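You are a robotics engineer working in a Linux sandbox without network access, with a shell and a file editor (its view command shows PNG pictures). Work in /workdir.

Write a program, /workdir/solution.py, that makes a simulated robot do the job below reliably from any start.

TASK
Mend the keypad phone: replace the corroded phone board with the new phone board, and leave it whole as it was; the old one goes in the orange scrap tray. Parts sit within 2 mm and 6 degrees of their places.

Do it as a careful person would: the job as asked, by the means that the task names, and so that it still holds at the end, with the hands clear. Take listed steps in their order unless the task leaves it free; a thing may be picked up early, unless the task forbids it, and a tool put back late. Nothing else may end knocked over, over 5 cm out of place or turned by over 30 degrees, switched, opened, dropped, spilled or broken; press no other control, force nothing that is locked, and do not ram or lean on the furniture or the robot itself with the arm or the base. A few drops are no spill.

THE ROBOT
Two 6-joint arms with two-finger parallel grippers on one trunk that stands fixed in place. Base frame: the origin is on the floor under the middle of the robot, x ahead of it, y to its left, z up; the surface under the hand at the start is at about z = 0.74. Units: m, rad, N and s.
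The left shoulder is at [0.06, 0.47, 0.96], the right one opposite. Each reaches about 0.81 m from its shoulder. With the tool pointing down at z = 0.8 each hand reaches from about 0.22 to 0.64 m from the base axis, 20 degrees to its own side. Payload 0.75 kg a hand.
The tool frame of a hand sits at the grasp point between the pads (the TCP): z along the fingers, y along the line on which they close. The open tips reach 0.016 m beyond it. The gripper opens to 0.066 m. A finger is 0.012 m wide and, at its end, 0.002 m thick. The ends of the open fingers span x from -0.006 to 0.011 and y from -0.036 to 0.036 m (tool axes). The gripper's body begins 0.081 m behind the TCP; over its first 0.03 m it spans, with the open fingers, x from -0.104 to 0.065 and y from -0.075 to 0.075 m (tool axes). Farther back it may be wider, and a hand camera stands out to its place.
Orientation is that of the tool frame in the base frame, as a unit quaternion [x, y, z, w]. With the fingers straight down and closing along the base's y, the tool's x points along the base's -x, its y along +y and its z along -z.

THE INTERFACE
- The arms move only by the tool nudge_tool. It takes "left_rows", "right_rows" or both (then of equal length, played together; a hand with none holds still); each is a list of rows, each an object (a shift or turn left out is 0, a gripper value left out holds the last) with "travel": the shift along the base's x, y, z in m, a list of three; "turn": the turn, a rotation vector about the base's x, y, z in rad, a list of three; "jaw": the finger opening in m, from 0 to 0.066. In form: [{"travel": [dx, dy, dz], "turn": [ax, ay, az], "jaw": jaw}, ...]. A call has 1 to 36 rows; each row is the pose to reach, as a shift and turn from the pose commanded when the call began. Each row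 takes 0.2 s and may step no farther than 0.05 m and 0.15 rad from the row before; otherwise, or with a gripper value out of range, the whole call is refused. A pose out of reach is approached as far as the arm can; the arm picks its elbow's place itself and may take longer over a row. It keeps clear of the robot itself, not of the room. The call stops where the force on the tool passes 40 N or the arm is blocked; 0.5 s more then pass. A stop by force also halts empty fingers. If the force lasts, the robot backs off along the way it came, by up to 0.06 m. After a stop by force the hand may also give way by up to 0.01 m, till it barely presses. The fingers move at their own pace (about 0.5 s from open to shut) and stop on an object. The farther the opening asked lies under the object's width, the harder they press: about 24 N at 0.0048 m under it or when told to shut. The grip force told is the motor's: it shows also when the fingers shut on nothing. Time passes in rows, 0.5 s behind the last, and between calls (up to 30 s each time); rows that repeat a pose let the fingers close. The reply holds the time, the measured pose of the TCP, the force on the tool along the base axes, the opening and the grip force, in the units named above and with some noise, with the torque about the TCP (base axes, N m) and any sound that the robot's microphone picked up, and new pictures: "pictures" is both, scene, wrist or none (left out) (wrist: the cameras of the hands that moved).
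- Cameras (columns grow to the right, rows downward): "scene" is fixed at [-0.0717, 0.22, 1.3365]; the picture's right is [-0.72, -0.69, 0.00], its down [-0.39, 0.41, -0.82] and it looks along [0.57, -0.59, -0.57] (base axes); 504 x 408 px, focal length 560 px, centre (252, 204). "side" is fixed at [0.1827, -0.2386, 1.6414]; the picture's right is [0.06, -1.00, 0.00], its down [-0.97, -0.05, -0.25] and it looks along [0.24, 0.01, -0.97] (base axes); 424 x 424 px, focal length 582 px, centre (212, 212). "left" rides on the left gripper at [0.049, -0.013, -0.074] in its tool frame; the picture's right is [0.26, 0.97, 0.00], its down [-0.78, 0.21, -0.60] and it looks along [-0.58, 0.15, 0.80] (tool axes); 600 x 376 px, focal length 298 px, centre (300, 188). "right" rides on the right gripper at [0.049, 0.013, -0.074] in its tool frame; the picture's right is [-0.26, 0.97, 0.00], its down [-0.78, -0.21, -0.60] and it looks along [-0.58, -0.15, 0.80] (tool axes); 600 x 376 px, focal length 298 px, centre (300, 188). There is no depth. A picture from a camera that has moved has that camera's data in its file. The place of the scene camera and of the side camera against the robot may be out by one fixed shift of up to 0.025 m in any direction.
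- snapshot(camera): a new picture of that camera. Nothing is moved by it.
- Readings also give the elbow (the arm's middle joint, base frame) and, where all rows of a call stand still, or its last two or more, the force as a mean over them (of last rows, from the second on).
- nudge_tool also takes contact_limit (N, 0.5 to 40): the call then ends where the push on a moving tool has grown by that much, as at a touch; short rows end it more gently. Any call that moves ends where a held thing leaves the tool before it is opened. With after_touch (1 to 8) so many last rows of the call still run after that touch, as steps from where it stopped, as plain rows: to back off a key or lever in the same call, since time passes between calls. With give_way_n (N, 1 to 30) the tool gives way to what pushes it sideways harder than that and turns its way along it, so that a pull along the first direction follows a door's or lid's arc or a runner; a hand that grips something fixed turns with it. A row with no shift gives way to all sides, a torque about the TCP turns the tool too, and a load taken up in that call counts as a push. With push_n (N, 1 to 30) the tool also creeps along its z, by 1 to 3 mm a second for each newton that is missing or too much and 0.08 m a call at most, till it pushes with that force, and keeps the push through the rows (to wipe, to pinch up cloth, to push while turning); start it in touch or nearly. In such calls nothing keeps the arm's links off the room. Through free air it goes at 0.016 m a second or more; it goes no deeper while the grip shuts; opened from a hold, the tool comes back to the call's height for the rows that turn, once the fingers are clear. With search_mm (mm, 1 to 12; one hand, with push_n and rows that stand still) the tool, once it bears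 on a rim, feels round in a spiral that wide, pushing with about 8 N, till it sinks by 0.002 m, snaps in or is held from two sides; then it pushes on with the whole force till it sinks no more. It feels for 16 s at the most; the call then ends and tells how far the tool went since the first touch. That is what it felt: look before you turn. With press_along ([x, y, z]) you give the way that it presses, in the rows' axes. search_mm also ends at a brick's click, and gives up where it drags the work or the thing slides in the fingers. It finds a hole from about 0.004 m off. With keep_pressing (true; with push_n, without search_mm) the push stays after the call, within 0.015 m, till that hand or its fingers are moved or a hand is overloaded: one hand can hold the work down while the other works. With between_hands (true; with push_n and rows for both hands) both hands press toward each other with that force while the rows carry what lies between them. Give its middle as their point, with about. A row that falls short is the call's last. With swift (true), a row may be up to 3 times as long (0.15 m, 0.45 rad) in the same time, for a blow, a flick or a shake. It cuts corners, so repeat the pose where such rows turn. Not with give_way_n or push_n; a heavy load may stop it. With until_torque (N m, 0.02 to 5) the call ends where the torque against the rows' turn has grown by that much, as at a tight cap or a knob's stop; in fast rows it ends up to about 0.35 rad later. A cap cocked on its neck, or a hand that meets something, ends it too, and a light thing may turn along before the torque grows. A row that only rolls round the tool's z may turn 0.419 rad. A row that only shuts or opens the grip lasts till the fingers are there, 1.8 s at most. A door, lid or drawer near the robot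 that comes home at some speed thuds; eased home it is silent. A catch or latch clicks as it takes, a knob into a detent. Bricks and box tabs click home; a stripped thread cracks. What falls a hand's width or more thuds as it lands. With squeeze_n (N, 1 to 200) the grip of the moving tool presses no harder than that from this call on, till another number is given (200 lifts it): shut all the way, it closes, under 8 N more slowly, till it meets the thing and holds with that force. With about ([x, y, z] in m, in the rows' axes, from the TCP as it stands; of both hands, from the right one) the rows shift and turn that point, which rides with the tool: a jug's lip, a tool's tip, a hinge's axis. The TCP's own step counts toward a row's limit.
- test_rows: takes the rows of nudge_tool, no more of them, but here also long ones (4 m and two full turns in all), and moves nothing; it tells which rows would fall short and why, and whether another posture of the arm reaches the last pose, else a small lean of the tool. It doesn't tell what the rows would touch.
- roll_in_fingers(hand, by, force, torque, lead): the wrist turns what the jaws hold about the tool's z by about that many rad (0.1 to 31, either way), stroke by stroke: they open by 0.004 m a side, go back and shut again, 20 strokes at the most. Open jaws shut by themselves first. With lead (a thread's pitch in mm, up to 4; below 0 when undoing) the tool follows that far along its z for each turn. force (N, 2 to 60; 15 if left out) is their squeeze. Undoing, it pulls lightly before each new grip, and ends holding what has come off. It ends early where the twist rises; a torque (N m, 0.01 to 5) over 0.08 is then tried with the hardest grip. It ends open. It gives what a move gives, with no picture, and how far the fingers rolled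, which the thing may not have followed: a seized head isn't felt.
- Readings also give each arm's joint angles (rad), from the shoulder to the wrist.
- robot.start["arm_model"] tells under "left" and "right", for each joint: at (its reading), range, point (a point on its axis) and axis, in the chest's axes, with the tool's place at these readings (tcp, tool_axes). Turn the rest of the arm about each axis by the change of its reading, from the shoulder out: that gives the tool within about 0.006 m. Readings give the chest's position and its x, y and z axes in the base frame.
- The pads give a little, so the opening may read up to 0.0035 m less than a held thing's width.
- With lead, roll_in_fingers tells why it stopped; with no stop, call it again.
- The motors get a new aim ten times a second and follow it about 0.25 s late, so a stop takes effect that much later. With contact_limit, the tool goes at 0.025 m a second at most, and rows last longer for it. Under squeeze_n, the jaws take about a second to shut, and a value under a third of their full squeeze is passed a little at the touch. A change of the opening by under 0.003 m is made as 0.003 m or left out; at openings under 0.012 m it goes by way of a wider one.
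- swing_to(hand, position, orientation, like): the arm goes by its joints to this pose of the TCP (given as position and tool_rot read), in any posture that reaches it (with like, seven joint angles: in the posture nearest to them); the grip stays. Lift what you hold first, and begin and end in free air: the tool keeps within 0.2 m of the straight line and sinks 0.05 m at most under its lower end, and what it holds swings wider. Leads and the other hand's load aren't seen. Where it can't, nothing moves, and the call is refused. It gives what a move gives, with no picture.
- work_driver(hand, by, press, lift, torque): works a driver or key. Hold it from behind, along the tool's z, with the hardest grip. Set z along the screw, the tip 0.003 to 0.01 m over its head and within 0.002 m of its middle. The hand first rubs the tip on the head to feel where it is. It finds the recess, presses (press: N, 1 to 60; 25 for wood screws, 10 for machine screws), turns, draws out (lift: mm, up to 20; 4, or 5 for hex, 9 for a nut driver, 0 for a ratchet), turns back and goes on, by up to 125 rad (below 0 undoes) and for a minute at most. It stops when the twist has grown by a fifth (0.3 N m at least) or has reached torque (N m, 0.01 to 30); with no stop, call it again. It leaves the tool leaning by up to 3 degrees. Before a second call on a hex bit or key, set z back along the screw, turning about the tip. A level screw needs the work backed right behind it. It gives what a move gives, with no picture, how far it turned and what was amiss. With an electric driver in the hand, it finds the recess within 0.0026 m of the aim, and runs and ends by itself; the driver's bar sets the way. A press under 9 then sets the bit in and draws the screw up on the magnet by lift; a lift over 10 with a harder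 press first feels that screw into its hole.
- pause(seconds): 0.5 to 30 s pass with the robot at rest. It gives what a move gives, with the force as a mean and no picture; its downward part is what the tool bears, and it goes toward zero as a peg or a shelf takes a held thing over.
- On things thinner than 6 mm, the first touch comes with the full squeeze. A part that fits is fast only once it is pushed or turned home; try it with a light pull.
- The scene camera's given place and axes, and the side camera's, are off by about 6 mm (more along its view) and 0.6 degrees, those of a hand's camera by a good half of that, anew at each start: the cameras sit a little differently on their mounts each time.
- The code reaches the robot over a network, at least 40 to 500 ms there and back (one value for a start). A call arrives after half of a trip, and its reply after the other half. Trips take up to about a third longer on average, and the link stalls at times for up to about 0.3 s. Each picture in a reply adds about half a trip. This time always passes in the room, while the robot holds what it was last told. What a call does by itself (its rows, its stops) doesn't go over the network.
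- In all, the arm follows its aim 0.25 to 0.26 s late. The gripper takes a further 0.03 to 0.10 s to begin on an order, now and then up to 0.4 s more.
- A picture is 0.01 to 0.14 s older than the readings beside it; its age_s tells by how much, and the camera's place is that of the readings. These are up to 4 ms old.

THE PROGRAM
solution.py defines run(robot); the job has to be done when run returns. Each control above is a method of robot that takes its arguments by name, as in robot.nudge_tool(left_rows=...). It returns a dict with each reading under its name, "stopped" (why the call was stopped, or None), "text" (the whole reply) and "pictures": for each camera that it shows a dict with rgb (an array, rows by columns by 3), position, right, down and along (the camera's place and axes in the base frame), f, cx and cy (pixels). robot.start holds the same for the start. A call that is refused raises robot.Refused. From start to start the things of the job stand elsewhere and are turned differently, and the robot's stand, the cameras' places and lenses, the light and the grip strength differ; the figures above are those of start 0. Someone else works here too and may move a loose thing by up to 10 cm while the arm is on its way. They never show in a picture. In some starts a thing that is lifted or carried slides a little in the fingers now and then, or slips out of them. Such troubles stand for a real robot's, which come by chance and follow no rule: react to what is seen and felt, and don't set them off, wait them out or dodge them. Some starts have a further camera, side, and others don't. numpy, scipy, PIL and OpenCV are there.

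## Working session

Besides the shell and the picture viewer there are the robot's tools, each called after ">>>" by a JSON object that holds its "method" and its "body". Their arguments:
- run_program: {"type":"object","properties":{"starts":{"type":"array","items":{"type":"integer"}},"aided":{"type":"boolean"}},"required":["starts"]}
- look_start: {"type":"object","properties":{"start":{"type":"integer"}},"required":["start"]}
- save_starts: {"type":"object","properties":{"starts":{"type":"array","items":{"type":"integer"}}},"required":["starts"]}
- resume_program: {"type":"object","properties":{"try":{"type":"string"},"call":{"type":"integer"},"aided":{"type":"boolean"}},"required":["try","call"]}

Start 0 reads:
clock: 0.0
left_position: [0.3517, 0.0019, 0.9556]
left_tool_rot: [0.003, 1.0, 0.008, -0.004]
left_ft_force: [-0.1, 0.3, 0.7]
left_ft_torque: [0.01, 0.02, -0.06]
left_width: 0.066
left_grasp_force: 0.1
left_joint angles: [1.014, 0.799, 0.0, 0.675, 0.0, 1.684, 1.007]
left_elbow: [0.196, 0.252, 1.127]
right_position: [0.3312, -0.3327, 1.031]
right_tool_rot: [-0.002, 1.0, -0.003, -0.005]
right_ft_force: [0.2, 0.9, 0.6]
right_ft_torque: [0.0, -0.01, 0.03]
right_width: 0.066
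right_grasp_force: 0.2
right_joint angles: [0.468, -0.168, 0.0, 1.855, -0.002, 1.468, 0.464]
right_elbow: [0.0681, -0.4658, 1.2659]
chest position: [-0.0001, 0.0001, 0.9599]
chest axes: [[1.0, -0.0002, 0.0], [0.0002, 1.0, 0.0], [0.0, 0.0, 1.0]]
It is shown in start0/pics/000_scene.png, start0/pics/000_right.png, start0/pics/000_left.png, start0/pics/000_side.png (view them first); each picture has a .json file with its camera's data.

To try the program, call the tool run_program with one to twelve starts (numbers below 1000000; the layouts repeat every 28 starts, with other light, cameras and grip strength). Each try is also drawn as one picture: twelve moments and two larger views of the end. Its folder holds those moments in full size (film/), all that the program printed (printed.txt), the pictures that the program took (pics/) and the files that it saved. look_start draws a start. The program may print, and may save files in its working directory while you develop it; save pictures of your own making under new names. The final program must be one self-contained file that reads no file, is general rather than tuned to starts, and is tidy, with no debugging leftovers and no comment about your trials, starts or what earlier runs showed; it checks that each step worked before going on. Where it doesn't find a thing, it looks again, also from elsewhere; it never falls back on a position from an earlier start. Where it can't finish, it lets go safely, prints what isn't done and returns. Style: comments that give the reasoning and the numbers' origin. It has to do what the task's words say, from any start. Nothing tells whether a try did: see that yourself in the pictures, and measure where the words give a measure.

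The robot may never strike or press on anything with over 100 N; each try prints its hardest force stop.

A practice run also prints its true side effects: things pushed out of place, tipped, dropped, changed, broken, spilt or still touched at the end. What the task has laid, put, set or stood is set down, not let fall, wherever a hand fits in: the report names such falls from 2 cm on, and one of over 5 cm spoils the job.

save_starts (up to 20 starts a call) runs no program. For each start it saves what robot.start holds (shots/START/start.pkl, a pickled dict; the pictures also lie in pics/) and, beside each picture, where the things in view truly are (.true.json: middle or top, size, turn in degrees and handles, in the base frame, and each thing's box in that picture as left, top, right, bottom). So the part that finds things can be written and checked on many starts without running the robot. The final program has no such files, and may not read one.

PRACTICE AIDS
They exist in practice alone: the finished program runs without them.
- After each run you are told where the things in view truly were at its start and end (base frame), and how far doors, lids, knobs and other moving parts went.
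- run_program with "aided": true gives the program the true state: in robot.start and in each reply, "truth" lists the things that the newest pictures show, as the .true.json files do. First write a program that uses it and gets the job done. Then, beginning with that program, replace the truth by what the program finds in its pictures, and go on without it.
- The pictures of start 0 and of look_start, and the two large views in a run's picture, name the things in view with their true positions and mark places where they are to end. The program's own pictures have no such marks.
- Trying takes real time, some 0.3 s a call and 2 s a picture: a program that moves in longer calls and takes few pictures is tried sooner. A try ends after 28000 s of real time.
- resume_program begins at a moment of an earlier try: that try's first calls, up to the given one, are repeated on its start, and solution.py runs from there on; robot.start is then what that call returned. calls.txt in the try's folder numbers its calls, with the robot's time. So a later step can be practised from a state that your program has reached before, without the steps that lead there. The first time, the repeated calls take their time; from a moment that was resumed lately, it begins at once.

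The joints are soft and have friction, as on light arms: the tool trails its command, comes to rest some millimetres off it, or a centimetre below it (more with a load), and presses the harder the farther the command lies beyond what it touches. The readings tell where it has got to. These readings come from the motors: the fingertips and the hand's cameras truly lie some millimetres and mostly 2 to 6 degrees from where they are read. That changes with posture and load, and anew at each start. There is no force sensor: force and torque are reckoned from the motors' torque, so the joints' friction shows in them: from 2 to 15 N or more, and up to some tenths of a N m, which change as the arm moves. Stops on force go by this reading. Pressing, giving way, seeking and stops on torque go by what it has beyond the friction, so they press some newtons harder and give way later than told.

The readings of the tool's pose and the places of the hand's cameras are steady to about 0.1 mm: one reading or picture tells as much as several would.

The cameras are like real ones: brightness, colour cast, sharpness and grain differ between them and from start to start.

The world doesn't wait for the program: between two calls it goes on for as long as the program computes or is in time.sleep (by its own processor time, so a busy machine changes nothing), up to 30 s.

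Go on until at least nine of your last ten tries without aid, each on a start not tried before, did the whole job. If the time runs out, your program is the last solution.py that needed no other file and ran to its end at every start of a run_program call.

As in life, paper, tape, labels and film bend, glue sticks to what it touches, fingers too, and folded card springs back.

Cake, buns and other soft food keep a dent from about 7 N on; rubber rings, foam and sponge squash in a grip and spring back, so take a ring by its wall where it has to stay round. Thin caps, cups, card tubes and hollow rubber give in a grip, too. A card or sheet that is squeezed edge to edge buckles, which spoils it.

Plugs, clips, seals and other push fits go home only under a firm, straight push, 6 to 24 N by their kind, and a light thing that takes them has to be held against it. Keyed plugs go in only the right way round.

```bash
cd /workdir; ls -laR . | head -50; cat start0/pics/*.json; nproc; free -g; python3 -V
```

```text
.:
total 16
drwxr-xr-x  4 agent agent 4096 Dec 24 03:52 .
drwxr-xr-x 22 root  root  4096 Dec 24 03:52 ..
drwxr-xr-x  2 agent agent 4096 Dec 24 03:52 pics
drwxr-xr-x  3 agent agent 4096 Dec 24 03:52 start0

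./pics:
total 8
drwxr-xr-x 2 agent agent 4096 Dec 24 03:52 .
drwxr-xr-x 4 agent agent 4096 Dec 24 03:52 ..

./start0:
total 12
drwxr-xr-x 3 agent agent 4096 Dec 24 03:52 .
drwxr-xr-x 4 agent agent 4096 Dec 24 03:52 ..
drwxr-xr-x 2 agent agent 4096 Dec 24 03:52 pics

./start0/pics:
total 1296
drwxr-xr-x 2 agent agent   4096 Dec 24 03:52 .
drwxr-xr-x 3 agent agent   4096 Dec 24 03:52 ..
-rw-r--r-- 1 agent agent    197 Jan  1  1970 000_left.json
-rw-r--r-- 1 agent agent 313024 Jan  1  1970 000_left.png
-rw-r--r-- 1 agent agent    199 Jan  1  1970 000_right.json
-rw-r--r-- 1 agent agent 330757 Jan  1  1970 000_right.png
-rw-r--r-- 1 agent agent    198 Jan  1  1970 000_scene.json
-rw-r--r-- 1 agent agent 378384 Jan  1  1970 000_scene.png
-rw-r--r-- 1 agent agent    198 Jan  1  1970 000_side.json
-rw-r--r-- 1 agent agent 273276 Jan  1  1970 000_side.png
{"position": [0.304, -0.0123, 1.0298], "right": [-0.2508, 0.9679, 0.0174], "down": [0.7818, 0.192, 0.5932], "along": [0.5709, 0.1624, -0.8049], "f": 298.5, "cx": 300.0, "cy": 188.0, "age_s": 0.042}{"position": [0.2841, -0.32, 1.1061], "right": [0.2525, 0.9675, -0.0094], "down": [0.7824, -0.1986, 0.5902], "along": [0.5692, -0.1563, -0.8072], "f": 298.5, "cx": 300.0, "cy": 188.0, "age_s": 0.042}{"position": [-0.0717, 0.22, 1.3365], "right": [-0.7249, -0.6888, 0.0], "down": [-0.3939, 0.4145, -0.8204], "along": [0.5651, -0.5947, -0.5718], "f": 560.5, "cx": 252.0, "cy": 204.0, "age_s": 0.035}{"position": [0.1827, -0.2386, 1.6414], "right": [0.0554, -0.9985, 0.0], "down": [-0.968, -0.0537, -0.2453], "along": [0.2449, 0.0136, -0.9694], "f": 582.5, "cx": 212.0, "cy": 212.0, "age_s": 0.028}2
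               total        used        free      shared  buff/cache   available
Mem:               3           0           3           0           0           3
Swap:              0           0           0
Python 3.13.15
```

View /workdir/start0/pics/000_scene.png

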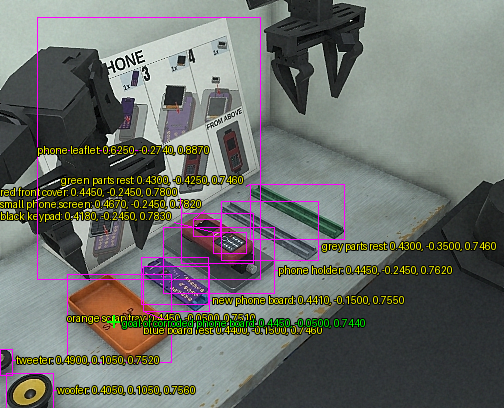

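View /workdir/start0/pics/000_right.png

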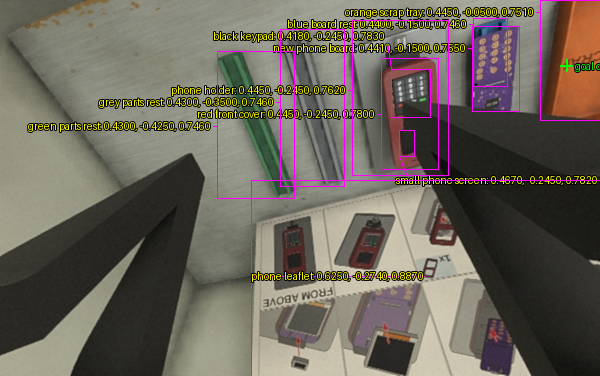

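View /workdir/start0/pics/000_left.png

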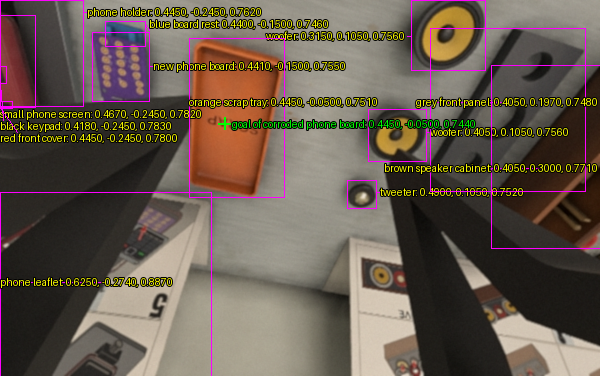

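View /workdir/start0/pics/000_side.png

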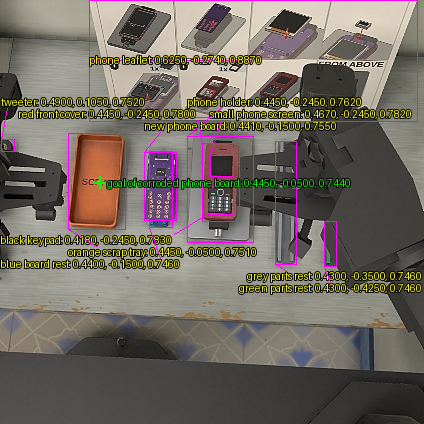

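>>> {"method": "save_starts", "body": {"starts": [0,1,2,3,4,5,6,7,8,9,10,11,12,13]}}

```text
shots/0: start.pkl, pics/000_scene.true.json, pics/000_right.true.json, pics/000_left.true.json, pics/000_side.true.json
shots/1: start.pkl, pics/000_scene.true.json, pics/000_right.true.json, pics/000_left.true.json, pics/000_side.true.json
shots/2: start.pkl, pics/000_scene.true.json, pics/000_right.true.json, pics/000_left.true.json, pics/000_side.true.json
shots/3: start.pkl, pics/000_scene.true.json, pics/000_right.true.json, pics/000_left.true.json, pics/000_side.true.json
shots/4: start.pkl, pics/000_scene.true.json, pics/000_right.true.json, pics/000_left.true.json, pics/000_side.true.json
shots/5: start.pkl, pics/000_scene.true.json, pics/000_right.true.json, pics/000_left.true.json, pics/000_side.true.json
shots/6: start.pkl, pics/000_scene.true.json, pics/000_right.true.json, pics/000_left.true.json, pics/000_side.true.json
shots/7: start.pkl, pics/000_scene.true.json, pics/000_right.true.json, pics/000_left.true.json, pics/000_side.true.json
shots/8: start.pkl, pics/000_scene.true.json, pics/000_right.true.json, pics/000_left.true.json, pics/000_side.true.json
shots/9: start.pkl, pics/000_scene.true.json, pics/000_right.true.json, pics/000_left.true.json, pics/000_side.true.json
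shots/10: start.pkl, pics/000_scene.true.json, pics/000_right.true.json, pics/000_left.true.json, pics/000_side.true.json
shots/11: start.pkl, pics/000_scene.true.json, pics/000_right.true.json, pics/000_left.true.json, pics/000_side.true.json
shots/12: start.pkl, pics/000_scene.true.json, pics/000_right.true.json, pics/000_left.true.json, pics/000_side.true.json
shots/13: start.pkl, pics/000_scene.true.json, pics/000_right.true.json, pics/000_left.true.json, pics/000_side.true.json
```

```bash
cd /workdir; ls shots/0 shots/0/pics; cat shots/0/pics/000_side.true.json; echo; python3 -c "
import pickle
s=pickle.load(open('shots/0/start.pkl','rb'))
for k,v in s.items():
    if k=='pictures':
        for c,p in v.items(): print(c,{a:(b if a!='rgb' else b.shape) for a,b in p.items()})
    else: print(k,':',v)
"; pip list 2>/dev/null
```

```text
shots/0:
pics
start.pkl

shots/0/pics:
000_left.json
000_left.png
000_left.true.json
000_right.json
000_right.png
000_right.true.json
000_scene.json
000_scene.png
000_scene.true.json
000_side.json
000_side.png
000_side.true.json
{"time_s": 0.0, "things": [{"name": "new phone board", "centre": [0.441, -0.15, 0.755], "size": [0.043, 0.11, 0.005], "yaw": -89.0, "tilt": 0, "foot_top_z": [0.752, 0.757], "box": [144, 152, 176, 220]}, {"name": "small phone screen", "centre": [0.467, -0.245, 0.782], "size": [0.038, 0.042, 0.005], "yaw": -90.0, "tilt": 0, "foot_top_z": [0.779, 0.784], "box": [210, 155, 233, 176]}, {"name": "black keypad", "centre": [0.418, -0.245, 0.783], "size": [0.043, 0.052, 0.007], "yaw": -90.0, "tilt": 0, "foot_top_z": [0.779, 0.787], "box": [207, 186, 233, 214]}, {"name": "red front cover", "centre": [0.445, -0.245, 0.78], "size": [0.052, 0.119, 0.012], "yaw": -90.0, "tilt": 0, "foot_top_z": [0.774, 0.787], "box": [202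, 143, 239, 221]}, {"name": "scrap", "top": [0.445, -0.05, 0.744], "size": [0.069, 0.144], "yaw": -90.0}, {"name": "woofer", "centre": [0.315, 0.105, 0.756], "size": [0.052, 0.052, 0.031], "yaw": -90.0, "tilt": 0, "foot_top_z": [0.74, 0.771]}, {"name": "woofer", "centre": [0.405, 0.105, 0.756], "size": [0.052, 0.052, 0.031], "yaw": -90.0, "tilt": 0, "foot_top_z": [0.74, 0.771]}, {"name": "orange scrap tray", "centre": [0.445, -0.05, 0.751], "size": [0.075, 0.15, 0.022], "yaw": -90.0, "tilt": 0, "foot_top_z": [0.74, 0.762], "box": [68, 133, 125, 229]}, {"name": "tweeter", "centre": [0.49, 0.105, 0.752], "size": [0.032, 0.032, 0.023], "yaw": -90.0, "tilt": 0, "foot_top_z": [0.74, 0.763], "box": [1, 139, 14, 151]}, {"name": "blue board rest", "centre": [0.44, -0.15, 0.746], "size": [0.03, 0.124, 0.012], "yaw": -89.0, "tilt": 0, "foot_top_z": [0.74, 0.752], "box": [149, 151, 172, 227]}, {"name": "grey front panel", "centre": [0.405, 0.197, 0.748], "size": [0.059, 0.215, 0.016], "yaw": -90.0, "tilt": 0, "foot_top_z": [0.74, 0.756]}, {"name": "grey parts rest", "centre": [0.43, -0.35, 0.746], "size": [0.03, 0.2, 0.012], "yaw": -90.0, "tilt": 0, "foot_top_z": [0.74, 0.752], "box": [275, 141, 296, 264]}, {"name": "phone holder", "centre": [0.445, -0.245, 0.762], "size": [0.096, 0.168, 0.043], "yaw": -90.0, "tilt": 0, "foot_top_z": [0.74, 0.783], "box": [187, 136, 253, 242]}, {"name": "green parts rest", "centre": [0.43, -0.425, 0.746], "size": [0.03, 0.2, 0.012], "yaw": -90.0, "tilt": 0, "foot_top_z": [0.74, 0.752], "box": [324, 221, 336, 266]}, {"name": "phone leaflet", "centre": [0.625, -0.274, 0.887], "size": [0.42, 0.126, 0.293], "yaw": -88.0, "tilt": 0, "foot_top_z": [0.74, 1.033], "box": [89, 0, 417, 121]}, {"name": "brown speaker cabinet", "centre": [0.405, 0.3, 0.771], "size":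 [0.076, 0.232, 0.062], "yaw": -90.0, "tilt": 0, "foot_top_z": [0.74, 0.802]}]}
stopped : None
text : clock: 0.0
left_position: [0.3517, 0.0019, 0.9556]
left_tool_rot: [0.003, 1.0, 0.008, -0.004]
left_ft_force: [-0.1, 0.3, 0.7]
left_ft_torque: [0.01, 0.02, -0.06]
left_width: 0.066
left_grasp_force: 0.1
left_joint angles: [1.014, 0.799, 0.0, 0.675, 0.0, 1.684, 1.007]
left_elbow: [0.196, 0.252, 1.127]
right_position: [0.3312, -0.3327, 1.031]
right_tool_rot: [-0.002, 1.0, -0.003, -0.005]
right_ft_force: [0.2, 0.9, 0.6]
right_ft_torque: [0.0, -0.01, 0.03]
right_width: 0.066
right_grasp_force: 0.2
right_joint angles: [0.468, -0.168, 0.0, 1.855, -0.002, 1.468, 0.464]
right_elbow: [0.0681, -0.4658, 1.2659]
chest position: [-0.0001, 0.0001, 0.9599]
chest axes: [[1.0, -0.0002, 0.0], [0.0002, 1.0, 0.0], [0.0, 0.0, 1.0]]
clock : 0.0
left_position : [0.3517, 0.0019, 0.9556]
left_tool_rot : [0.003, 1.0, 0.008, -0.004]
left_ft_force : [-0.1, 0.3, 0.7]
left_ft_torque : [0.01, 0.02, -0.06]
left_width : 0.066
left_grasp_force : 0.1
left_joint angles : [1.014, 0.799, 0.0, 0.675, 0.0, 1.684, 1.007]
left_elbow : [0.196, 0.252, 1.127]
right_position : [0.3312, -0.3327, 1.031]
right_tool_rot : [-0.002, 1.0, -0.003, -0.005]
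right_ft_force : [0.2, 0.9, 0.6]
right_ft_torque : [0.0, -0.01, 0.03]
right_width : 0.066
right_grasp_force : 0.2
right_joint angles : [0.468, -0.168, 0.0, 1.855, -0.002, 1.468, 0.464]
right_elbow : [0.0681, -0.4658, 1.2659]
chest position : [-0.0001, 0.0001, 0.9599]
chest axes : [[1.0, -0.0002, 0.0], [0.0002, 1.0, 0.0], [0.0, 0.0, 1.0]]
scene {'position': array([-0.0717,  0.22  ,  1.3365]), 'right': array([-0.7249, -0.6888,  0.    ]), 'down': array([-0.3939,  0.4145, -0.8204]), 'along': array([ 0.5651, -0.5947, -0.5718]), 'f': 560.5, 'cx': 252.0, 'cy': 204.0, 'age_s': 0.035, 'rgb': (408, 504, 3)}
right {'position': array([ 0.2841, -0.32  ,  1.1061]), 'right': array([ 0.2525,  0.9675, -0.0094]), 'down': array([ 0.7824, -0.1986,  0.5902]), 'along': array([ 0.5692, -0.1563, -0.8072]), 'f': 298.5, 'cx': 300.0, 'cy': 188.0, 'age_s': 0.042, 'rgb': (376, 600, 3)}
left {'position': array([ 0.304 , -0.0123,  1.0298]), 'right': array([-0.2508,  0.9679,  0.0174]), 'down': array([0.7818, 0.192 , 0.5932]), 'along': array([ 0.5709,  0.1624, -0.8049]), 'f': 298.5, 'cx': 300.0, 'cy': 188.0, 'age_s': 0.042, 'rgb': (376, 600, 3)}
side {'position': array([ 0.1827, -0.2386,  1.6414]), 'right': array([ 0.0554, -0.9985,  0.    ]), 'down': array([-0.968 , -0.0537, -0.2453]), 'along': array([ 0.2449,  0.0136, -0.9694]), 'f': 582.5, 'cx': 212.0, 'cy': 212.0, 'age_s': 0.028, 'rgb': (424, 424, 3)}
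arm_model : {'left': {'at': [1.01369, 0.79866, 0.0, 0.67632, 0.0, 1.68494, 1.00723], 'range': [[-3.05433, 3.05433], [-1.81514, 1.22173], [0.0, 0.0], [0.03491, 3.10669], [-3.05433, 3.05433], [-1.8326, 2.19911], [-3.05433, 3.05433]], 'point': [[0.06, 0.47, -0.0481], [0.06, 0.47, 0.0], [0.06, 0.47, 0.0], [0.1956, 0.2523, 0.1666], [0.3009, 0.0833, 0.1858], [0.3535, -0.0011, 0.1954], [0.3525, 0.0005, 0.0907]], 'axis': [[0.0, 0.0, -1.0], [0.8488, 0.5288, 0.0], [0.0, 0.0, 0.0], [0.8488, 0.5288, 0.0], [-0.5263, 0.8449, -0.0958], [0.8488, 0.5288, -0.0001], [0.0097, -0.0154, 0.9998]], 'slides': [False, False, False, False, False, False, False], 'tcp': [0.3517, 0.0019, -0.0043], 'tool_axes': [[-0.9999, 0.0055, 0.009], [0.0056, 0.9999, 0.0154], [-0.0089, 0.0154, -0.9998]]}, 'right': {'at': [0.46845, -0.16685, 0.0, 1.85459, -0.00122, 1.46712, 0.46461], 'range': [[-3.05433, 3.05433], [-1.81514, 1.22173], [0.0, 0.0], [0.03491, 3.10669], [-3.05433, 3.05433], [-1.8326, 2.19911], [-3.05433, 3.05433]], 'point': [[0.06, -0.47, -0.048], [0.06, -0.47, 0.0], [0.06, -0.47, 0.0], [0.068, -0.466, 0.3057], [0.2452, -0.3763, 0.2824], [0.3338, -0.3314, 0.2707], [0.3326, -0.3322, 0.166]], 'axis': [[0.0, 0.0, 1.0], [-0.4516, 0.8922, 0.0], [0.0, 0.0, 0.0], [-0.4516, 0.8922, 0.0], [0.8861, 0.4485, -0.1168], [-0.4517, 0.8922, -0.0012], [-0.0114, -0.0071, -0.9999]], 'slides': [False, False, False, False, False, False, False], 'tcp': [0.3316, -0.3328, 0.071], 'tool_axes': [[-0.9999, -0.0032, 0.0106], [-0.0032, 1.0, -0.0071], [-0.0106, -0.0071, -0.9999]]}}
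```

>>> {"method": "save_starts", "body": {"starts": [14,15,16,17,18,19,20,21,22,23,24,25,26,27]}}

```text
shots/14: start.pkl, pics/000_scene.true.json, pics/000_right.true.json, pics/000_left.true.json, pics/000_side.true.json
shots/15: start.pkl, pics/000_scene.true.json, pics/000_right.true.json, pics/000_left.true.json, pics/000_side.true.json
shots/16: start.pkl, pics/000_scene.true.json, pics/000_right.true.json, pics/000_left.true.json, pics/000_side.true.json
shots/17: start.pkl, pics/000_scene.true.json, pics/000_right.true.json, pics/000_left.true.json, pics/000_side.true.json
shots/18: start.pkl, pics/000_scene.true.json, pics/000_right.true.json, pics/000_left.true.json, pics/000_side.true.json
shots/19: start.pkl, pics/000_scene.true.json, pics/000_right.true.json, pics/000_left.true.json, pics/000_side.true.json
shots/20: start.pkl, pics/000_scene.true.json, pics/000_right.true.json, pics/000_left.true.json, pics/000_side.true.json
shots/21: start.pkl, pics/000_scene.true.json, pics/000_right.true.json, pics/000_left.true.json, pics/000_side.true.json
shots/22: start.pkl, pics/000_scene.true.json, pics/000_right.true.json, pics/000_left.true.json, pics/000_side.true.json
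shots/23: start.pkl, pics/000_scene.true.json, pics/000_right.true.json, pics/000_left.true.json, pics/000_side.true.json
shots/24: start.pkl, pics/000_scene.true.json, pics/000_right.true.json, pics/000_left.true.json, pics/000_side.true.json
shots/25: start.pkl, pics/000_scene.true.json, pics/000_right.true.json, pics/000_left.true.json, pics/000_side.true.json
shots/26: start.pkl, pics/000_scene.true.json, pics/000_right.true.json, pics/000_left.true.json, pics/000_side.true.json
shots/27: start.pkl, pics/000_scene.true.json, pics/000_right.true.json, pics/000_left.true.json, pics/000_side.true.json
```

```bash
cd /workdir; mkdir -p tools view; cat > tools/lay.py <<'E'
import json,glob,pickle
import numpy as np
for s in range(28):
    st=pickle.load(open(f'shots/{s}/start.pkl','rb'))
    T={}
    for f in glob.glob(f'shots/{s}/pics/*.true.json'):
        for t in json.load(open(f))['things']:
            T[t['name']]=t
    print('==',s,list(st['pictures']),'L',st['left_position'],'R',st['right_position'])
    for n in ['phone holder','red front cover','new phone board','blue board rest','orange scrap tray','grey parts rest','green parts rest','phone leaflet']:
        t=T.get(n)
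        if t: print('   ',n,t['centre'],t['size'],t['yaw'])
    print('    others',[n for n in T if n not in ['phone holder','red front cover','new phone board','blue board rest','orange scrap tray','grey parts rest','green parts rest','phone leaflet']])
E
python3 tools/lay.py
```

```text
== 0 ['scene', 'right', 'left', 'side'] L [0.3517, 0.0019, 0.9556] R [0.3312, -0.3327, 1.031]
    phone holder [0.445, -0.245, 0.762] [0.096, 0.168, 0.043] -90.0
    red front cover [0.445, -0.245, 0.78] [0.052, 0.119, 0.012] -90.0
    new phone board [0.441, -0.15, 0.755] [0.043, 0.11, 0.005] -89.0
    blue board rest [0.44, -0.15, 0.746] [0.03, 0.124, 0.012] -89.0
    orange scrap tray [0.445, -0.05, 0.751] [0.075, 0.15, 0.022] -90.0
    grey parts rest [0.43, -0.35, 0.746] [0.03, 0.2, 0.012] -90.0
    green parts rest [0.43, -0.425, 0.746] [0.03, 0.2, 0.012] -90.0
    phone leaflet [0.625, -0.274, 0.887] [0.42, 0.126, 0.293] -88.0
    others ['small phone screen', 'black keypad', 'scrap', 'woofer', 'tweeter', 'grey front panel', 'brown speaker cabinet']
== 1 ['scene', 'right', 'left', 'side'] L [0.2867, 0.0302, 1.0414] R [0.3092, -0.3298, 0.9863]
    phone holder [0.495, -0.245, 0.762] [0.096, 0.168, 0.043] -90.0
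    red front cover [0.495, -0.245, 0.78] [0.052, 0.119, 0.012] -90.0
    new phone board [0.511, -0.149, 0.755] [0.043, 0.11, 0.005] -85.0
    blue board rest [0.51, -0.149, 0.746] [0.03, 0.124, 0.012] -85.0
    orange scrap tray [0.495, -0.05, 0.751] [0.075, 0.15, 0.022] -90.0
    grey parts rest [0.48, -0.35, 0.746] [0.03, 0.2, 0.012] -90.0
    green parts rest [0.48, -0.425, 0.746] [0.03, 0.2, 0.012] -90.0
    phone leaflet [0.674, -0.244, 0.887] [0.42, 0.126, 0.293] -91.0
    others ['small phone screen', 'black keypad', 'scrap', 'woofer', 'grey front panel', 'tweeter', 'brown speaker cabinet']
== 2 ['scene', 'right', 'left', 'side'] L [0.3517, 0.0204, 0.9817] R [0.3309, -0.3334, 1.0123]
    phone holder [0.445, -0.245, 0.762] [0.096, 0.168, 0.043] -90.0
    red front cover [0.445, -0.245, 0.78] [0.052, 0.119, 0.012] -90.0
    new phone board [0.442, -0.144, 0.755] [0.043, 0.11, 0.005] -87.0
    blue board rest [0.441, -0.144, 0.746] [0.03, 0.124, 0.012] -87.0
    orange scrap tray [0.457, -0.056, 0.751] [0.075, 0.15, 0.022] -81.0
    grey parts rest [0.43, -0.35, 0.746] [0.03, 0.2, 0.012] -90.0
    green parts rest [0.43, -0.425, 0.746] [0.03, 0.2, 0.012] -90.0
    phone leaflet [0.619, -0.243, 0.887] [0.42, 0.126, 0.293] -89.0
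    others ['small phone screen', 'black keypad', 'scrap', 'woofer', 'tweeter', 'grey front panel', 'brown speaker cabinet']
== 3 ['scene', 'right', 'left', 'side'] L [0.3523, -0.0059, 0.955] R [0.3797, -0.4346, 0.9806]
    phone holder [0.495, -0.245, 0.762] [0.096, 0.168, 0.043] -90.0
    red front cover [0.495, -0.245, 0.78] [0.052, 0.119, 0.012] -90.0
    new phone board [0.466, -0.139, 0.755] [0.043, 0.11, 0.005] -79.0
    blue board rest [0.465, -0.139, 0.746] [0.03, 0.124, 0.012] -79.0
    orange scrap tray [0.495, -0.05, 0.751] [0.075, 0.15, 0.022] -90.0
    grey parts rest [0.48, -0.35, 0.746] [0.03, 0.2, 0.012] -90.0
    green parts rest [0.48, -0.425, 0.746] [0.03, 0.2, 0.012] -90.0
    phone leaflet [0.679, -0.238, 0.887] [0.42, 0.126, 0.293] -92.0
    others ['small phone screen', 'black keypad', 'scrap', 'woofer', 'tweeter', 'grey front panel', 'brown speaker cabinet']
== 4 ['scene', 'right', 'left', 'side'] L [0.2882, 0.0004, 1.0452] R [0.2856, -0.3669, 1.057]
    phone holder [0.445, -0.245, 0.762] [0.096, 0.168, 0.043] -90.0
    red front cover [0.445, -0.245, 0.78] [0.052, 0.119, 0.012] -90.0
    new phone board [0.418, -0.128, 0.755] [0.043, 0.11, 0.005] -92.0
    blue board rest [0.417, -0.128, 0.746] [0.03, 0.124, 0.012] -92.0
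    orange scrap tray [0.445, -0.05, 0.751] [0.075, 0.15, 0.022] -90.0
    grey parts rest [0.43, -0.35, 0.746] [0.03, 0.2, 0.012] -90.0
    green parts rest [0.43, -0.425, 0.746] [0.03, 0.2, 0.012] -90.0
    phone leaflet [0.611, -0.217, 0.887] [0.42, 0.126, 0.293] -90.0
    others ['small phone screen', 'black keypad', 'scrap', 'woofer', 'tweeter', 'grey front panel', 'brown speaker cabinet']
== 5 ['scene', 'right', 'left', 'side'] L [0.352, -0.0147, 0.9559] R [0.4223, -0.4, 1.0651]
    phone holder [0.445, -0.245, 0.762] [0.096, 0.168, 0.043] -90.0
    red front cover [0.445, -0.245, 0.78] [0.052, 0.119, 0.012] -90.0
    new phone board [0.414, -0.143, 0.755] [0.043, 0.11, 0.005] -90.0
    blue board rest [0.413, -0.143, 0.746] [0.03, 0.124, 0.012] -90.0
    orange scrap tray [0.445, -0.05, 0.751] [0.075, 0.15, 0.022] -90.0
    grey parts rest [0.43, -0.35, 0.746] [0.03, 0.2, 0.012] -90.0
    green parts rest [0.43, -0.425, 0.746] [0.03, 0.2, 0.012] -90.0
    phone leaflet [0.624, -0.252, 0.887] [0.42, 0.126, 0.293] -89.0
    others ['small phone screen', 'black keypad', 'scrap', 'woofer', 'tweeter', 'grey front panel', 'brown speaker cabinet']
== 6 ['scene', 'right', 'left', 'side'] L [0.2865, -0.017, 0.9811] R [0.3598, -0.4024, 1.0016]
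    phone holder [0.445, -0.245, 0.762] [0.096, 0.168, 0.043] -90.0
    red front cover [0.445, -0.245, 0.78] [0.052, 0.119, 0.012] -90.0
    new phone board [0.435, -0.133, 0.755] [0.043, 0.11, 0.005] -94.0
    blue board rest [0.434, -0.133, 0.746] [0.03, 0.124, 0.012] -94.0
    orange scrap tray [0.445, -0.05, 0.751] [0.075, 0.15, 0.022] -90.0
    grey parts rest [0.43, -0.35, 0.746] [0.03, 0.2, 0.012] -90.0
    green parts rest [0.43, -0.425, 0.746] [0.03, 0.2, 0.012] -90.0
    phone leaflet [0.624, -0.25, 0.887] [0.42, 0.126, 0.293] -87.0
    others ['small phone screen', 'black keypad', 'scrap', 'woofer', 'tweeter', 'grey front panel', 'brown speaker cabinet']
== 7 ['scene', 'right', 'left', 'side'] L [0.3515, 0.0028, 0.9553] R [0.3058, -0.3767, 1.0827]
    phone holder [0.445, -0.245, 0.762] [0.096, 0.168, 0.043] -90.0
    red front cover [0.445, -0.245, 0.78] [0.052, 0.119, 0.012] -90.0
    new phone board [0.473, -0.141, 0.755] [0.043, 0.11, 0.005] -100.0
    blue board rest [0.472, -0.14, 0.746] [0.03, 0.124, 0.012] -100.0
    orange scrap tray [0.445, -0.05, 0.751] [0.075, 0.15, 0.022] -90.0
    grey parts rest [0.43, -0.35, 0.746] [0.03, 0.2, 0.012] -90.0
    green parts rest [0.43, -0.425, 0.746] [0.03, 0.2, 0.012] -90.0
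    phone leaflet [0.626, -0.302, 0.887] [0.42, 0.126, 0.293] -89.0
    others ['small phone screen', 'black keypad', 'scrap', 'woofer', 'tweeter', 'grey front panel', 'brown speaker cabinet']
== 8 ['scene', 'right', 'left', 'side'] L [0.3514, -0.01, 0.955] R [0.3972, -0.399, 1.0359]
    phone holder [0.445, -0.245, 0.762] [0.096, 0.168, 0.043] -90.0
    red front cover [0.445, -0.245, 0.78] [0.052, 0.119, 0.012] -90.0
    new phone board [0.468, -0.137, 0.755] [0.043, 0.11, 0.005] -93.0
    blue board rest [0.467, -0.137, 0.746] [0.03, 0.124, 0.012] -93.0
    orange scrap tray [0.445, -0.05, 0.751] [0.075, 0.15, 0.022] -90.0
    grey parts rest [0.43, -0.35, 0.746] [0.03, 0.2, 0.012] -90.0
    green parts rest [0.43, -0.425, 0.746] [0.03, 0.2, 0.012] -90.0
    phone leaflet [0.626, -0.247, 0.887] [0.42, 0.126, 0.293] -91.0
    others ['small phone screen', 'black keypad', 'scrap', 'woofer', 'tweeter', 'grey front panel', 'brown speaker cabinet']
== 9 ['scene', 'right', 'left', 'side'] L [0.3518, -0.0027, 0.9552] R [0.3856, -0.4011, 0.983]
    phone holder [0.445, -0.245, 0.762] [0.096, 0.168, 0.043] -90.0
    red front cover [0.445, -0.245, 0.78] [0.052, 0.119, 0.012] -90.0
    new phone board [0.436, -0.146, 0.755] [0.043, 0.11, 0.005] -90.0
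    blue board rest [0.435, -0.146, 0.746] [0.03, 0.124, 0.012] -90.0
    orange scrap tray [0.445, -0.05, 0.751] [0.075, 0.15, 0.022] -90.0
    grey parts rest [0.43, -0.35, 0.746] [0.03, 0.2, 0.012] -90.0
    green parts rest [0.43, -0.425, 0.746] [0.03, 0.2, 0.012] -90.0
    phone leaflet [0.633, -0.274, 0.887] [0.42, 0.126, 0.293] -91.0
    others ['small phone screen', 'black keypad', 'scrap', 'woofer', 'tweeter', 'grey front panel', 'brown speaker cabinet']
== 10 ['scene', 'right', 'left', 'side'] L [0.351, -0.0193, 0.9544] R [0.3072, -0.3272, 1.0017]
    phone holder [0.445, -0.245, 0.762] [0.096, 0.168, 0.043] -90.0
    red front cover [0.445, -0.245, 0.78] [0.052, 0.119, 0.012] -90.0
    new phone board [0.385, -0.134, 0.755] [0.043, 0.11, 0.005] -84.0
    blue board rest [0.384, -0.134, 0.746] [0.03, 0.124, 0.012] -84.0
    orange scrap tray [0.445, -0.05, 0.751] [0.075, 0.15, 0.022] -90.0
    grey parts rest [0.43, -0.35, 0.746] [0.03, 0.2, 0.012] -90.0
    green parts rest [0.43, -0.425, 0.746] [0.03, 0.2, 0.012] -90.0
    phone leaflet [0.613, -0.194, 0.887] [0.42, 0.126, 0.293] -89.0
    others ['small phone screen', 'black keypad', 'scrap', 'woofer', 'tweeter', 'grey front panel', 'brown speaker cabinet']
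== 11 ['scene', 'right', 'left', 'side'] L [0.2857, -0.0263, 0.9556] R [0.3408, -0.3406, 1.0495]
    phone holder [0.445, -0.245, 0.762] [0.096, 0.168, 0.043] -90.0
    red front cover [0.445, -0.245, 0.78] [0.052, 0.119, 0.012] -90.0
    new phone board [0.488, -0.155, 0.755] [0.043, 0.11, 0.005] -95.0
    blue board rest [0.487, -0.155, 0.746] [0.03, 0.124, 0.012] -95.0
    orange scrap tray [0.445, -0.05, 0.751] [0.075, 0.15, 0.022] -90.0
    grey parts rest [0.43, -0.35, 0.746] [0.03, 0.2, 0.012] -90.0
    green parts rest [0.43, -0.425, 0.746] [0.03, 0.2, 0.012] -90.0
    phone leaflet [0.63, -0.206, 0.887] [0.42, 0.126, 0.293] -90.0
    others ['small phone screen', 'black keypad', 'scrap', 'woofer', 'tweeter', 'grey front panel', 'brown speaker cabinet']
== 12 ['scene', 'right', 'left', 'side'] L [0.2863, -0.0225, 0.9555] R [0.4026, -0.4298, 1.0747]
    phone holder [0.445, -0.245, 0.762] [0.096, 0.168, 0.043] -90.0
    red front cover [0.445, -0.245, 0.78] [0.052, 0.119, 0.012] -90.0
    new phone board [0.425, -0.138, 0.755] [0.043, 0.11, 0.005] -78.0
    blue board rest [0.424, -0.138, 0.746] [0.03, 0.124, 0.012] -78.0
    orange scrap tray [0.445, -0.05, 0.751] [0.075, 0.15, 0.022] -90.0
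    grey parts rest [0.43, -0.35, 0.746] [0.03, 0.2, 0.012] -90.0
    green parts rest [0.43, -0.425, 0.746] [0.03, 0.2, 0.012] -90.0
    phone leaflet [0.624, -0.256, 0.887] [0.42, 0.126, 0.293] -89.0
    others ['small phone screen', 'black keypad', 'scrap', 'woofer', 'tweeter', 'grey front panel', 'brown speaker cabinet']
== 13 ['scene', 'right', 'left', 'side'] L [0.3504, -0.0199, 0.9548] R [0.322, -0.3646, 1.0715]
    phone holder [0.445, -0.245, 0.762] [0.096, 0.168, 0.043] -90.0
    red front cover [0.445, -0.245, 0.78] [0.052, 0.119, 0.012] -90.0
    new phone board [0.395, -0.15, 0.755] [0.043, 0.11, 0.005] -87.0
    blue board rest [0.394, -0.15, 0.746] [0.03, 0.124, 0.012] -87.0
    orange scrap tray [0.445, -0.05, 0.751] [0.075, 0.15, 0.022] -90.0
    grey parts rest [0.43, -0.35, 0.746] [0.03, 0.2, 0.012] -90.0
    green parts rest [0.43, -0.425, 0.746] [0.03, 0.2, 0.012] -90.0
    phone leaflet [0.626, -0.292, 0.887] [0.42, 0.126, 0.293] -90.0
    others ['small phone screen', 'black keypad', 'scrap', 'woofer', 'tweeter', 'grey front panel', 'brown speaker cabinet']
== 14 ['scene', 'right', 'left', 'side'] L [0.3519, -0.0118, 0.9546] R [0.2946, -0.359, 1.0178]
    phone holder [0.445, -0.245, 0.762] [0.096, 0.168, 0.043] -90.0
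    red front cover [0.445, -0.245, 0.78] [0.052, 0.119, 0.012] -90.0
    new phone board [0.415, -0.147, 0.755] [0.043, 0.11, 0.005] -82.0
    blue board rest [0.414, -0.147, 0.746] [0.03, 0.124, 0.012] -82.0
    orange scrap tray [0.445, -0.05, 0.751] [0.075, 0.15, 0.022] -90.0
    grey parts rest [0.43, -0.35, 0.746] [0.03, 0.2, 0.012] -90.0
    green parts rest [0.43, -0.425, 0.746] [0.03, 0.2, 0.012] -90.0
    phone leaflet [0.621, -0.257, 0.887] [0.42, 0.126, 0.293] -93.0
    others ['small phone screen', 'black keypad', 'scrap', 'woofer', 'tweeter', 'grey front panel', 'brown speaker cabinet']
== 15 ['scene', 'right', 'left', 'side'] L [0.2863, -0.0219, 0.9552] R [0.3267, -0.4246, 1.0326]
    phone holder [0.445, -0.245, 0.762] [0.096, 0.168, 0.043] -90.0
    red front cover [0.445, -0.245, 0.78] [0.052, 0.119, 0.012] -90.0
    new phone board [0.433, -0.142, 0.755] [0.043, 0.11, 0.005] -103.0
    blue board rest [0.432, -0.142, 0.746] [0.03, 0.124, 0.012] -103.0
    orange scrap tray [0.445, -0.05, 0.751] [0.075, 0.15, 0.022] -90.0
    grey parts rest [0.43, -0.35, 0.746] [0.03, 0.2, 0.012] -90.0
    green parts rest [0.43, -0.425, 0.746] [0.03, 0.2, 0.012] -90.0
    phone leaflet [0.627, -0.291, 0.887] [0.42, 0.126, 0.293] -91.0
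    others ['small phone screen', 'black keypad', 'scrap', 'woofer', 'tweeter', 'grey front panel', 'brown speaker cabinet']
== 16 ['scene', 'right', 'left', 'side'] L [0.3504, 0.0285, 0.9555] R [0.3172, -0.3376, 1.0694]
    phone holder [0.495, -0.245, 0.762] [0.096, 0.168, 0.043] -90.0
    red front cover [0.495, -0.245, 0.78] [0.052, 0.119, 0.012] -90.0
    new phone board [0.429, -0.146, 0.755] [0.043, 0.11, 0.005] -90.0
    blue board rest [0.428, -0.146, 0.746] [0.03, 0.124, 0.012] -90.0
    orange scrap tray [0.495, -0.05, 0.751] [0.075, 0.15, 0.022] -90.0
    grey parts rest [0.48, -0.35, 0.746] [0.03, 0.2, 0.012] -90.0
    green parts rest [0.48, -0.425, 0.746] [0.03, 0.2, 0.012] -90.0
    phone leaflet [0.673, -0.218, 0.887] [0.42, 0.126, 0.293] -88.0
    others ['small phone screen', 'black keypad', 'scrap', 'woofer', 'grey front panel', 'tweeter', 'brown speaker cabinet']
== 17 ['scene', 'right', 'left', 'side'] L [0.352, 0.0027, 0.9558] R [0.2889, -0.3584, 1.0219]
    phone holder [0.445, -0.245, 0.762] [0.096, 0.168, 0.043] -90.0
    red front cover [0.445, -0.245, 0.78] [0.052, 0.119, 0.012] -90.0
    new phone board [0.41, -0.145, 0.755] [0.043, 0.11, 0.005] -90.0
    blue board rest [0.409, -0.145, 0.746] [0.03, 0.124, 0.012] -90.0
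    orange scrap tray [0.445, -0.05, 0.751] [0.075, 0.15, 0.022] -90.0
    grey parts rest [0.43, -0.35, 0.746] [0.03, 0.2, 0.012] -90.0
    green parts rest [0.43, -0.425, 0.746] [0.03, 0.2, 0.012] -90.0
    phone leaflet [0.624, -0.16, 0.887] [0.42, 0.126, 0.293] -93.0
    others ['small phone screen', 'black keypad', 'scrap', 'woofer', 'tweeter', 'grey front panel', 'brown speaker cabinet']
== 18 ['scene', 'right', 'left', 'side'] L [0.2859, -0.0265, 0.9551] R [0.36, -0.4292, 0.9869]
    phone holder [0.445, -0.245, 0.762] [0.096, 0.168, 0.043] -90.0
    red front cover [0.445, -0.245, 0.78] [0.052, 0.119, 0.012] -90.0
    new phone board [0.456, -0.156, 0.755] [0.043, 0.11, 0.005] -88.0
    blue board rest [0.455, -0.156, 0.746] [0.03, 0.124, 0.012] -88.0
    orange scrap tray [0.445, -0.05, 0.751] [0.075, 0.15, 0.022] -90.0
    grey parts rest [0.43, -0.35, 0.746] [0.03, 0.2, 0.012] -90.0
    green parts rest [0.43, -0.425, 0.746] [0.03, 0.2, 0.012] -90.0
    phone leaflet [0.617, -0.301, 0.887] [0.42, 0.126, 0.293] -87.0
    others ['small phone screen', 'black keypad', 'scrap', 'woofer', 'tweeter', 'grey front panel', 'brown speaker cabinet']
== 19 ['scene', 'right', 'left', 'side'] L [0.2877, 0.013, 1.0433] R [0.4064, -0.4372, 1.05]
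    phone holder [0.445, -0.245, 0.762] [0.096, 0.168, 0.043] -90.0
    red front cover [0.445, -0.245, 0.78] [0.052, 0.119, 0.012] -90.0
    new phone board [0.464, -0.145, 0.755] [0.043, 0.11, 0.005] -81.0
    blue board rest [0.463, -0.145, 0.746] [0.03, 0.124, 0.012] -81.0
    orange scrap tray [0.445, -0.05, 0.751] [0.075, 0.15, 0.022] -90.0
    grey parts rest [0.43, -0.35, 0.746] [0.03, 0.2, 0.012] -90.0
    green parts rest [0.43, -0.425, 0.746] [0.03, 0.2, 0.012] -90.0
    phone leaflet [0.622, -0.217, 0.887] [0.42, 0.126, 0.293] -89.0
    others ['small phone screen', 'black keypad', 'scrap', 'woofer', 'grey front panel', 'tweeter', 'brown speaker cabinet']
== 20 ['scene', 'right', 'left', 'side'] L [0.351, -0.0102, 0.955] R [0.3423, -0.3892, 1.072]
    phone holder [0.445, -0.245, 0.762] [0.096, 0.168, 0.043] -90.0
    red front cover [0.445, -0.245, 0.78] [0.052, 0.119, 0.012] -90.0
    new phone board [0.378, -0.145, 0.755] [0.043, 0.11, 0.005] -77.0
    blue board rest [0.377, -0.145, 0.746] [0.03, 0.124, 0.012] -77.0
    orange scrap tray [0.445, -0.05, 0.751] [0.075, 0.15, 0.022] -90.0
    grey parts rest [0.43, -0.35, 0.746] [0.03, 0.2, 0.012] -90.0
    green parts rest [0.43, -0.425, 0.746] [0.03, 0.2, 0.012] -90.0
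    phone leaflet [0.628, -0.27, 0.887] [0.42, 0.126, 0.293] -88.0
    others ['small phone screen', 'black keypad', 'scrap', 'woofer', 'tweeter', 'grey front panel', 'brown speaker cabinet']
== 21 ['scene', 'right', 'left', 'side'] L [0.2869, -0.0181, 0.9554] R [0.3721, -0.381, 1.0385]
    phone holder [0.445, -0.245, 0.762] [0.096, 0.168, 0.043] -90.0
    red front cover [0.445, -0.245, 0.78] [0.052, 0.119, 0.012] -90.0
    new phone board [0.471, -0.139, 0.755] [0.043, 0.11, 0.005] -94.0
    blue board rest [0.47, -0.139, 0.746] [0.03, 0.124, 0.012] -94.0
    orange scrap tray [0.445, -0.05, 0.751] [0.075, 0.15, 0.022] -90.0
    grey parts rest [0.43, -0.35, 0.746] [0.03, 0.2, 0.012] -90.0
    green parts rest [0.43, -0.425, 0.746] [0.03, 0.2, 0.012] -90.0
    phone leaflet [0.616, -0.234, 0.887] [0.42, 0.126, 0.293] -91.0
    others ['small phone screen', 'black keypad', 'scrap', 'woofer', 'tweeter', 'grey front panel', 'brown speaker cabinet']
== 22 ['scene', 'right', 'left', 'side'] L [0.3519, -0.0146, 0.9552] R [0.3527, -0.2993, 0.9878]
    phone holder [0.495, -0.245, 0.762] [0.096, 0.168, 0.043] -90.0
    red front cover [0.495, -0.245, 0.78] [0.052, 0.119, 0.012] -90.0
    new phone board [0.466, -0.143, 0.755] [0.043, 0.11, 0.005] -91.0
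    blue board rest [0.465, -0.143, 0.746] [0.03, 0.124, 0.012] -91.0
    orange scrap tray [0.495, -0.05, 0.751] [0.075, 0.15, 0.022] -90.0
    grey parts rest [0.48, -0.35, 0.746] [0.03, 0.2, 0.012] -90.0
    green parts rest [0.48, -0.425, 0.746] [0.03, 0.2, 0.012] -90.0
    phone leaflet [0.682, -0.185, 0.887] [0.42, 0.126, 0.293] -91.0
    others ['small phone screen', 'black keypad', 'scrap', 'woofer', 'tweeter', 'grey front panel', 'brown speaker cabinet']
== 23 ['scene', 'right', 'left', 'side'] L [0.3518, -0.0047, 0.9553] R [0.4146, -0.4073, 0.9924]
    phone holder [0.445, -0.245, 0.762] [0.096, 0.168, 0.043] -90.0
    red front cover [0.445, -0.245, 0.78] [0.052, 0.119, 0.012] -90.0
    new phone board [0.419, -0.128, 0.755] [0.043, 0.11, 0.005] -94.0
    blue board rest [0.418, -0.128, 0.746] [0.03, 0.124, 0.012] -94.0
    orange scrap tray [0.445, -0.05, 0.751] [0.075, 0.15, 0.022] -90.0
    grey parts rest [0.43, -0.35, 0.746] [0.03, 0.2, 0.012] -90.0
    green parts rest [0.43, -0.425, 0.746] [0.03, 0.2, 0.012] -90.0
    phone leaflet [0.625, -0.286, 0.887] [0.42, 0.126, 0.293] -92.0
    others ['small phone screen', 'black keypad', 'scrap', 'woofer', 'tweeter', 'grey front panel', 'brown speaker cabinet']
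== 24 ['scene', 'right', 'left', 'side'] L [0.2877, 0.02, 1.0478] R [0.3272, -0.3726, 1.063]
    phone holder [0.445, -0.245, 0.762] [0.096, 0.168, 0.043] -90.0
    red front cover [0.445, -0.245, 0.78] [0.052, 0.119, 0.012] -90.0
    new phone board [0.468, -0.15, 0.755] [0.043, 0.11, 0.005] -89.0
    blue board rest [0.467, -0.15, 0.746] [0.03, 0.124, 0.012] -89.0
    orange scrap tray [0.445, -0.05, 0.751] [0.075, 0.15, 0.022] -90.0
    grey parts rest [0.43, -0.35, 0.746] [0.03, 0.2, 0.012] -90.0
    green parts rest [0.43, -0.425, 0.746] [0.03, 0.2, 0.012] -90.0
    phone leaflet [0.616, -0.264, 0.887] [0.42, 0.126, 0.293] -91.0
    others ['small phone screen', 'black keypad', 'scrap', 'woofer', 'grey front panel', 'tweeter', 'brown speaker cabinet']
== 25 ['scene', 'right', 'left', 'side'] L [0.351, 0.0137, 0.955] R [0.2972, -0.3304, 1.0108]
    phone holder [0.445, -0.245, 0.762] [0.096, 0.168, 0.043] -90.0
    red front cover [0.445, -0.245, 0.78] [0.052, 0.119, 0.012] -90.0
    new phone board [0.429, -0.147, 0.755] [0.043, 0.11, 0.005] -93.0
    blue board rest [0.428, -0.147, 0.746] [0.03, 0.124, 0.012] -93.0
    orange scrap tray [0.445, -0.05, 0.751] [0.075, 0.15, 0.022] -90.0
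    grey parts rest [0.43, -0.35, 0.746] [0.03, 0.2, 0.012] -90.0
    green parts rest [0.43, -0.425, 0.746] [0.03, 0.2, 0.012] -90.0
    phone leaflet [0.62, -0.25, 0.887] [0.42, 0.126, 0.293] -89.0
    others ['small phone screen', 'black keypad', 'scrap', 'woofer', 'tweeter', 'grey front panel', 'brown speaker cabinet']
== 26 ['scene', 'right', 'left', 'side'] L [0.3516, 0.0003, 0.9547] R [0.4065, -0.3837, 1.0174]
    phone holder [0.445, -0.245, 0.762] [0.096, 0.168, 0.043] -90.0
    red front cover [0.445, -0.245, 0.78] [0.052, 0.119, 0.012] -90.0
    new phone board [0.471, -0.147, 0.755] [0.043, 0.11, 0.005] -102.0
    blue board rest [0.47, -0.147, 0.746] [0.03, 0.124, 0.012] -102.0
    orange scrap tray [0.445, -0.05, 0.751] [0.075, 0.15, 0.022] -90.0
    grey parts rest [0.43, -0.35, 0.746] [0.03, 0.2, 0.012] -90.0
    green parts rest [0.43, -0.425, 0.746] [0.03, 0.2, 0.012] -90.0
    phone leaflet [0.629, -0.235, 0.887] [0.42, 0.126, 0.293] -92.0
    others ['small phone screen', 'black keypad', 'scrap', 'woofer', 'tweeter', 'grey front panel', 'brown speaker cabinet']
== 27 ['scene', 'right', 'left', 'side'] L [0.3509, 0.024, 0.9561] R [0.3035, -0.3774, 1.0182]
    phone holder [0.495, -0.245, 0.762] [0.096, 0.168, 0.043] -90.0
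    red front cover [0.495, -0.245, 0.78] [0.052, 0.119, 0.012] -90.0
    new phone board [0.489, -0.145, 0.755] [0.043, 0.11, 0.005] -85.0
    blue board rest [0.488, -0.145, 0.746] [0.03, 0.124, 0.012] -85.0
    orange scrap tray [0.487, -0.043, 0.751] [0.075, 0.15, 0.022] -95.0
    grey parts rest [0.48, -0.35, 0.746] [0.03, 0.2, 0.012] -90.0
    green parts rest [0.48, -0.425, 0.746] [0.03, 0.2, 0.012] -90.0
    phone leaflet [0.683, -0.213, 0.887] [0.42, 0.126, 0.293] -89.0
    others ['small phone screen', 'black keypad', 'scrap', 'woofer', 'tweeter', 'grey front panel', 'brown speaker cabinet']
```

```bash
cd /workdir; cat > tools/mont.py <<'E'
import sys,cv2,numpy as np
def mont(files,out,cols,scale=1.0,label=True):
    ims=[cv2.imread(f) for f in files]
    ims=[cv2.resize(i,None,fx=scale,fy=scale,interpolation=cv2.INTER_CUBIC if scale>1 else cv2.INTER_AREA) for i in ims]
    h=max(i.shape[0] for i in ims);w=max(i.shape[1] for i in ims)
    rows=(len(ims)+cols-1)//cols
    M=np.zeros((rows*h,cols*w,3),np.uint8)
    for k,i in enumerate(ims):
        r,c=divmod(k,cols)
        M[r*h:r*h+i.shape[0],c*w:c*w+i.shape[1]]=i
        if label: cv2.putText(M,'/'.join(files[k].split('/')[-3:]).replace('pics/','').replace('.png',''),(c*w+3,r*h+14),0,0.45,(0,255,255),1)
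    cv2.imwrite(out,M)
if __name__=='__main__':
    mont(sys.argv[4:],sys.argv[1],int(sys.argv[2]),float(sys.argv[3]))
E
python3 tools/mont.py view/a.png 4 1 $(for i in 0 1 2 3 4 5 6 7 8 9 10 11; do echo shots/$i/pics/000_scene.png; done)
```

```text
(no output)
```

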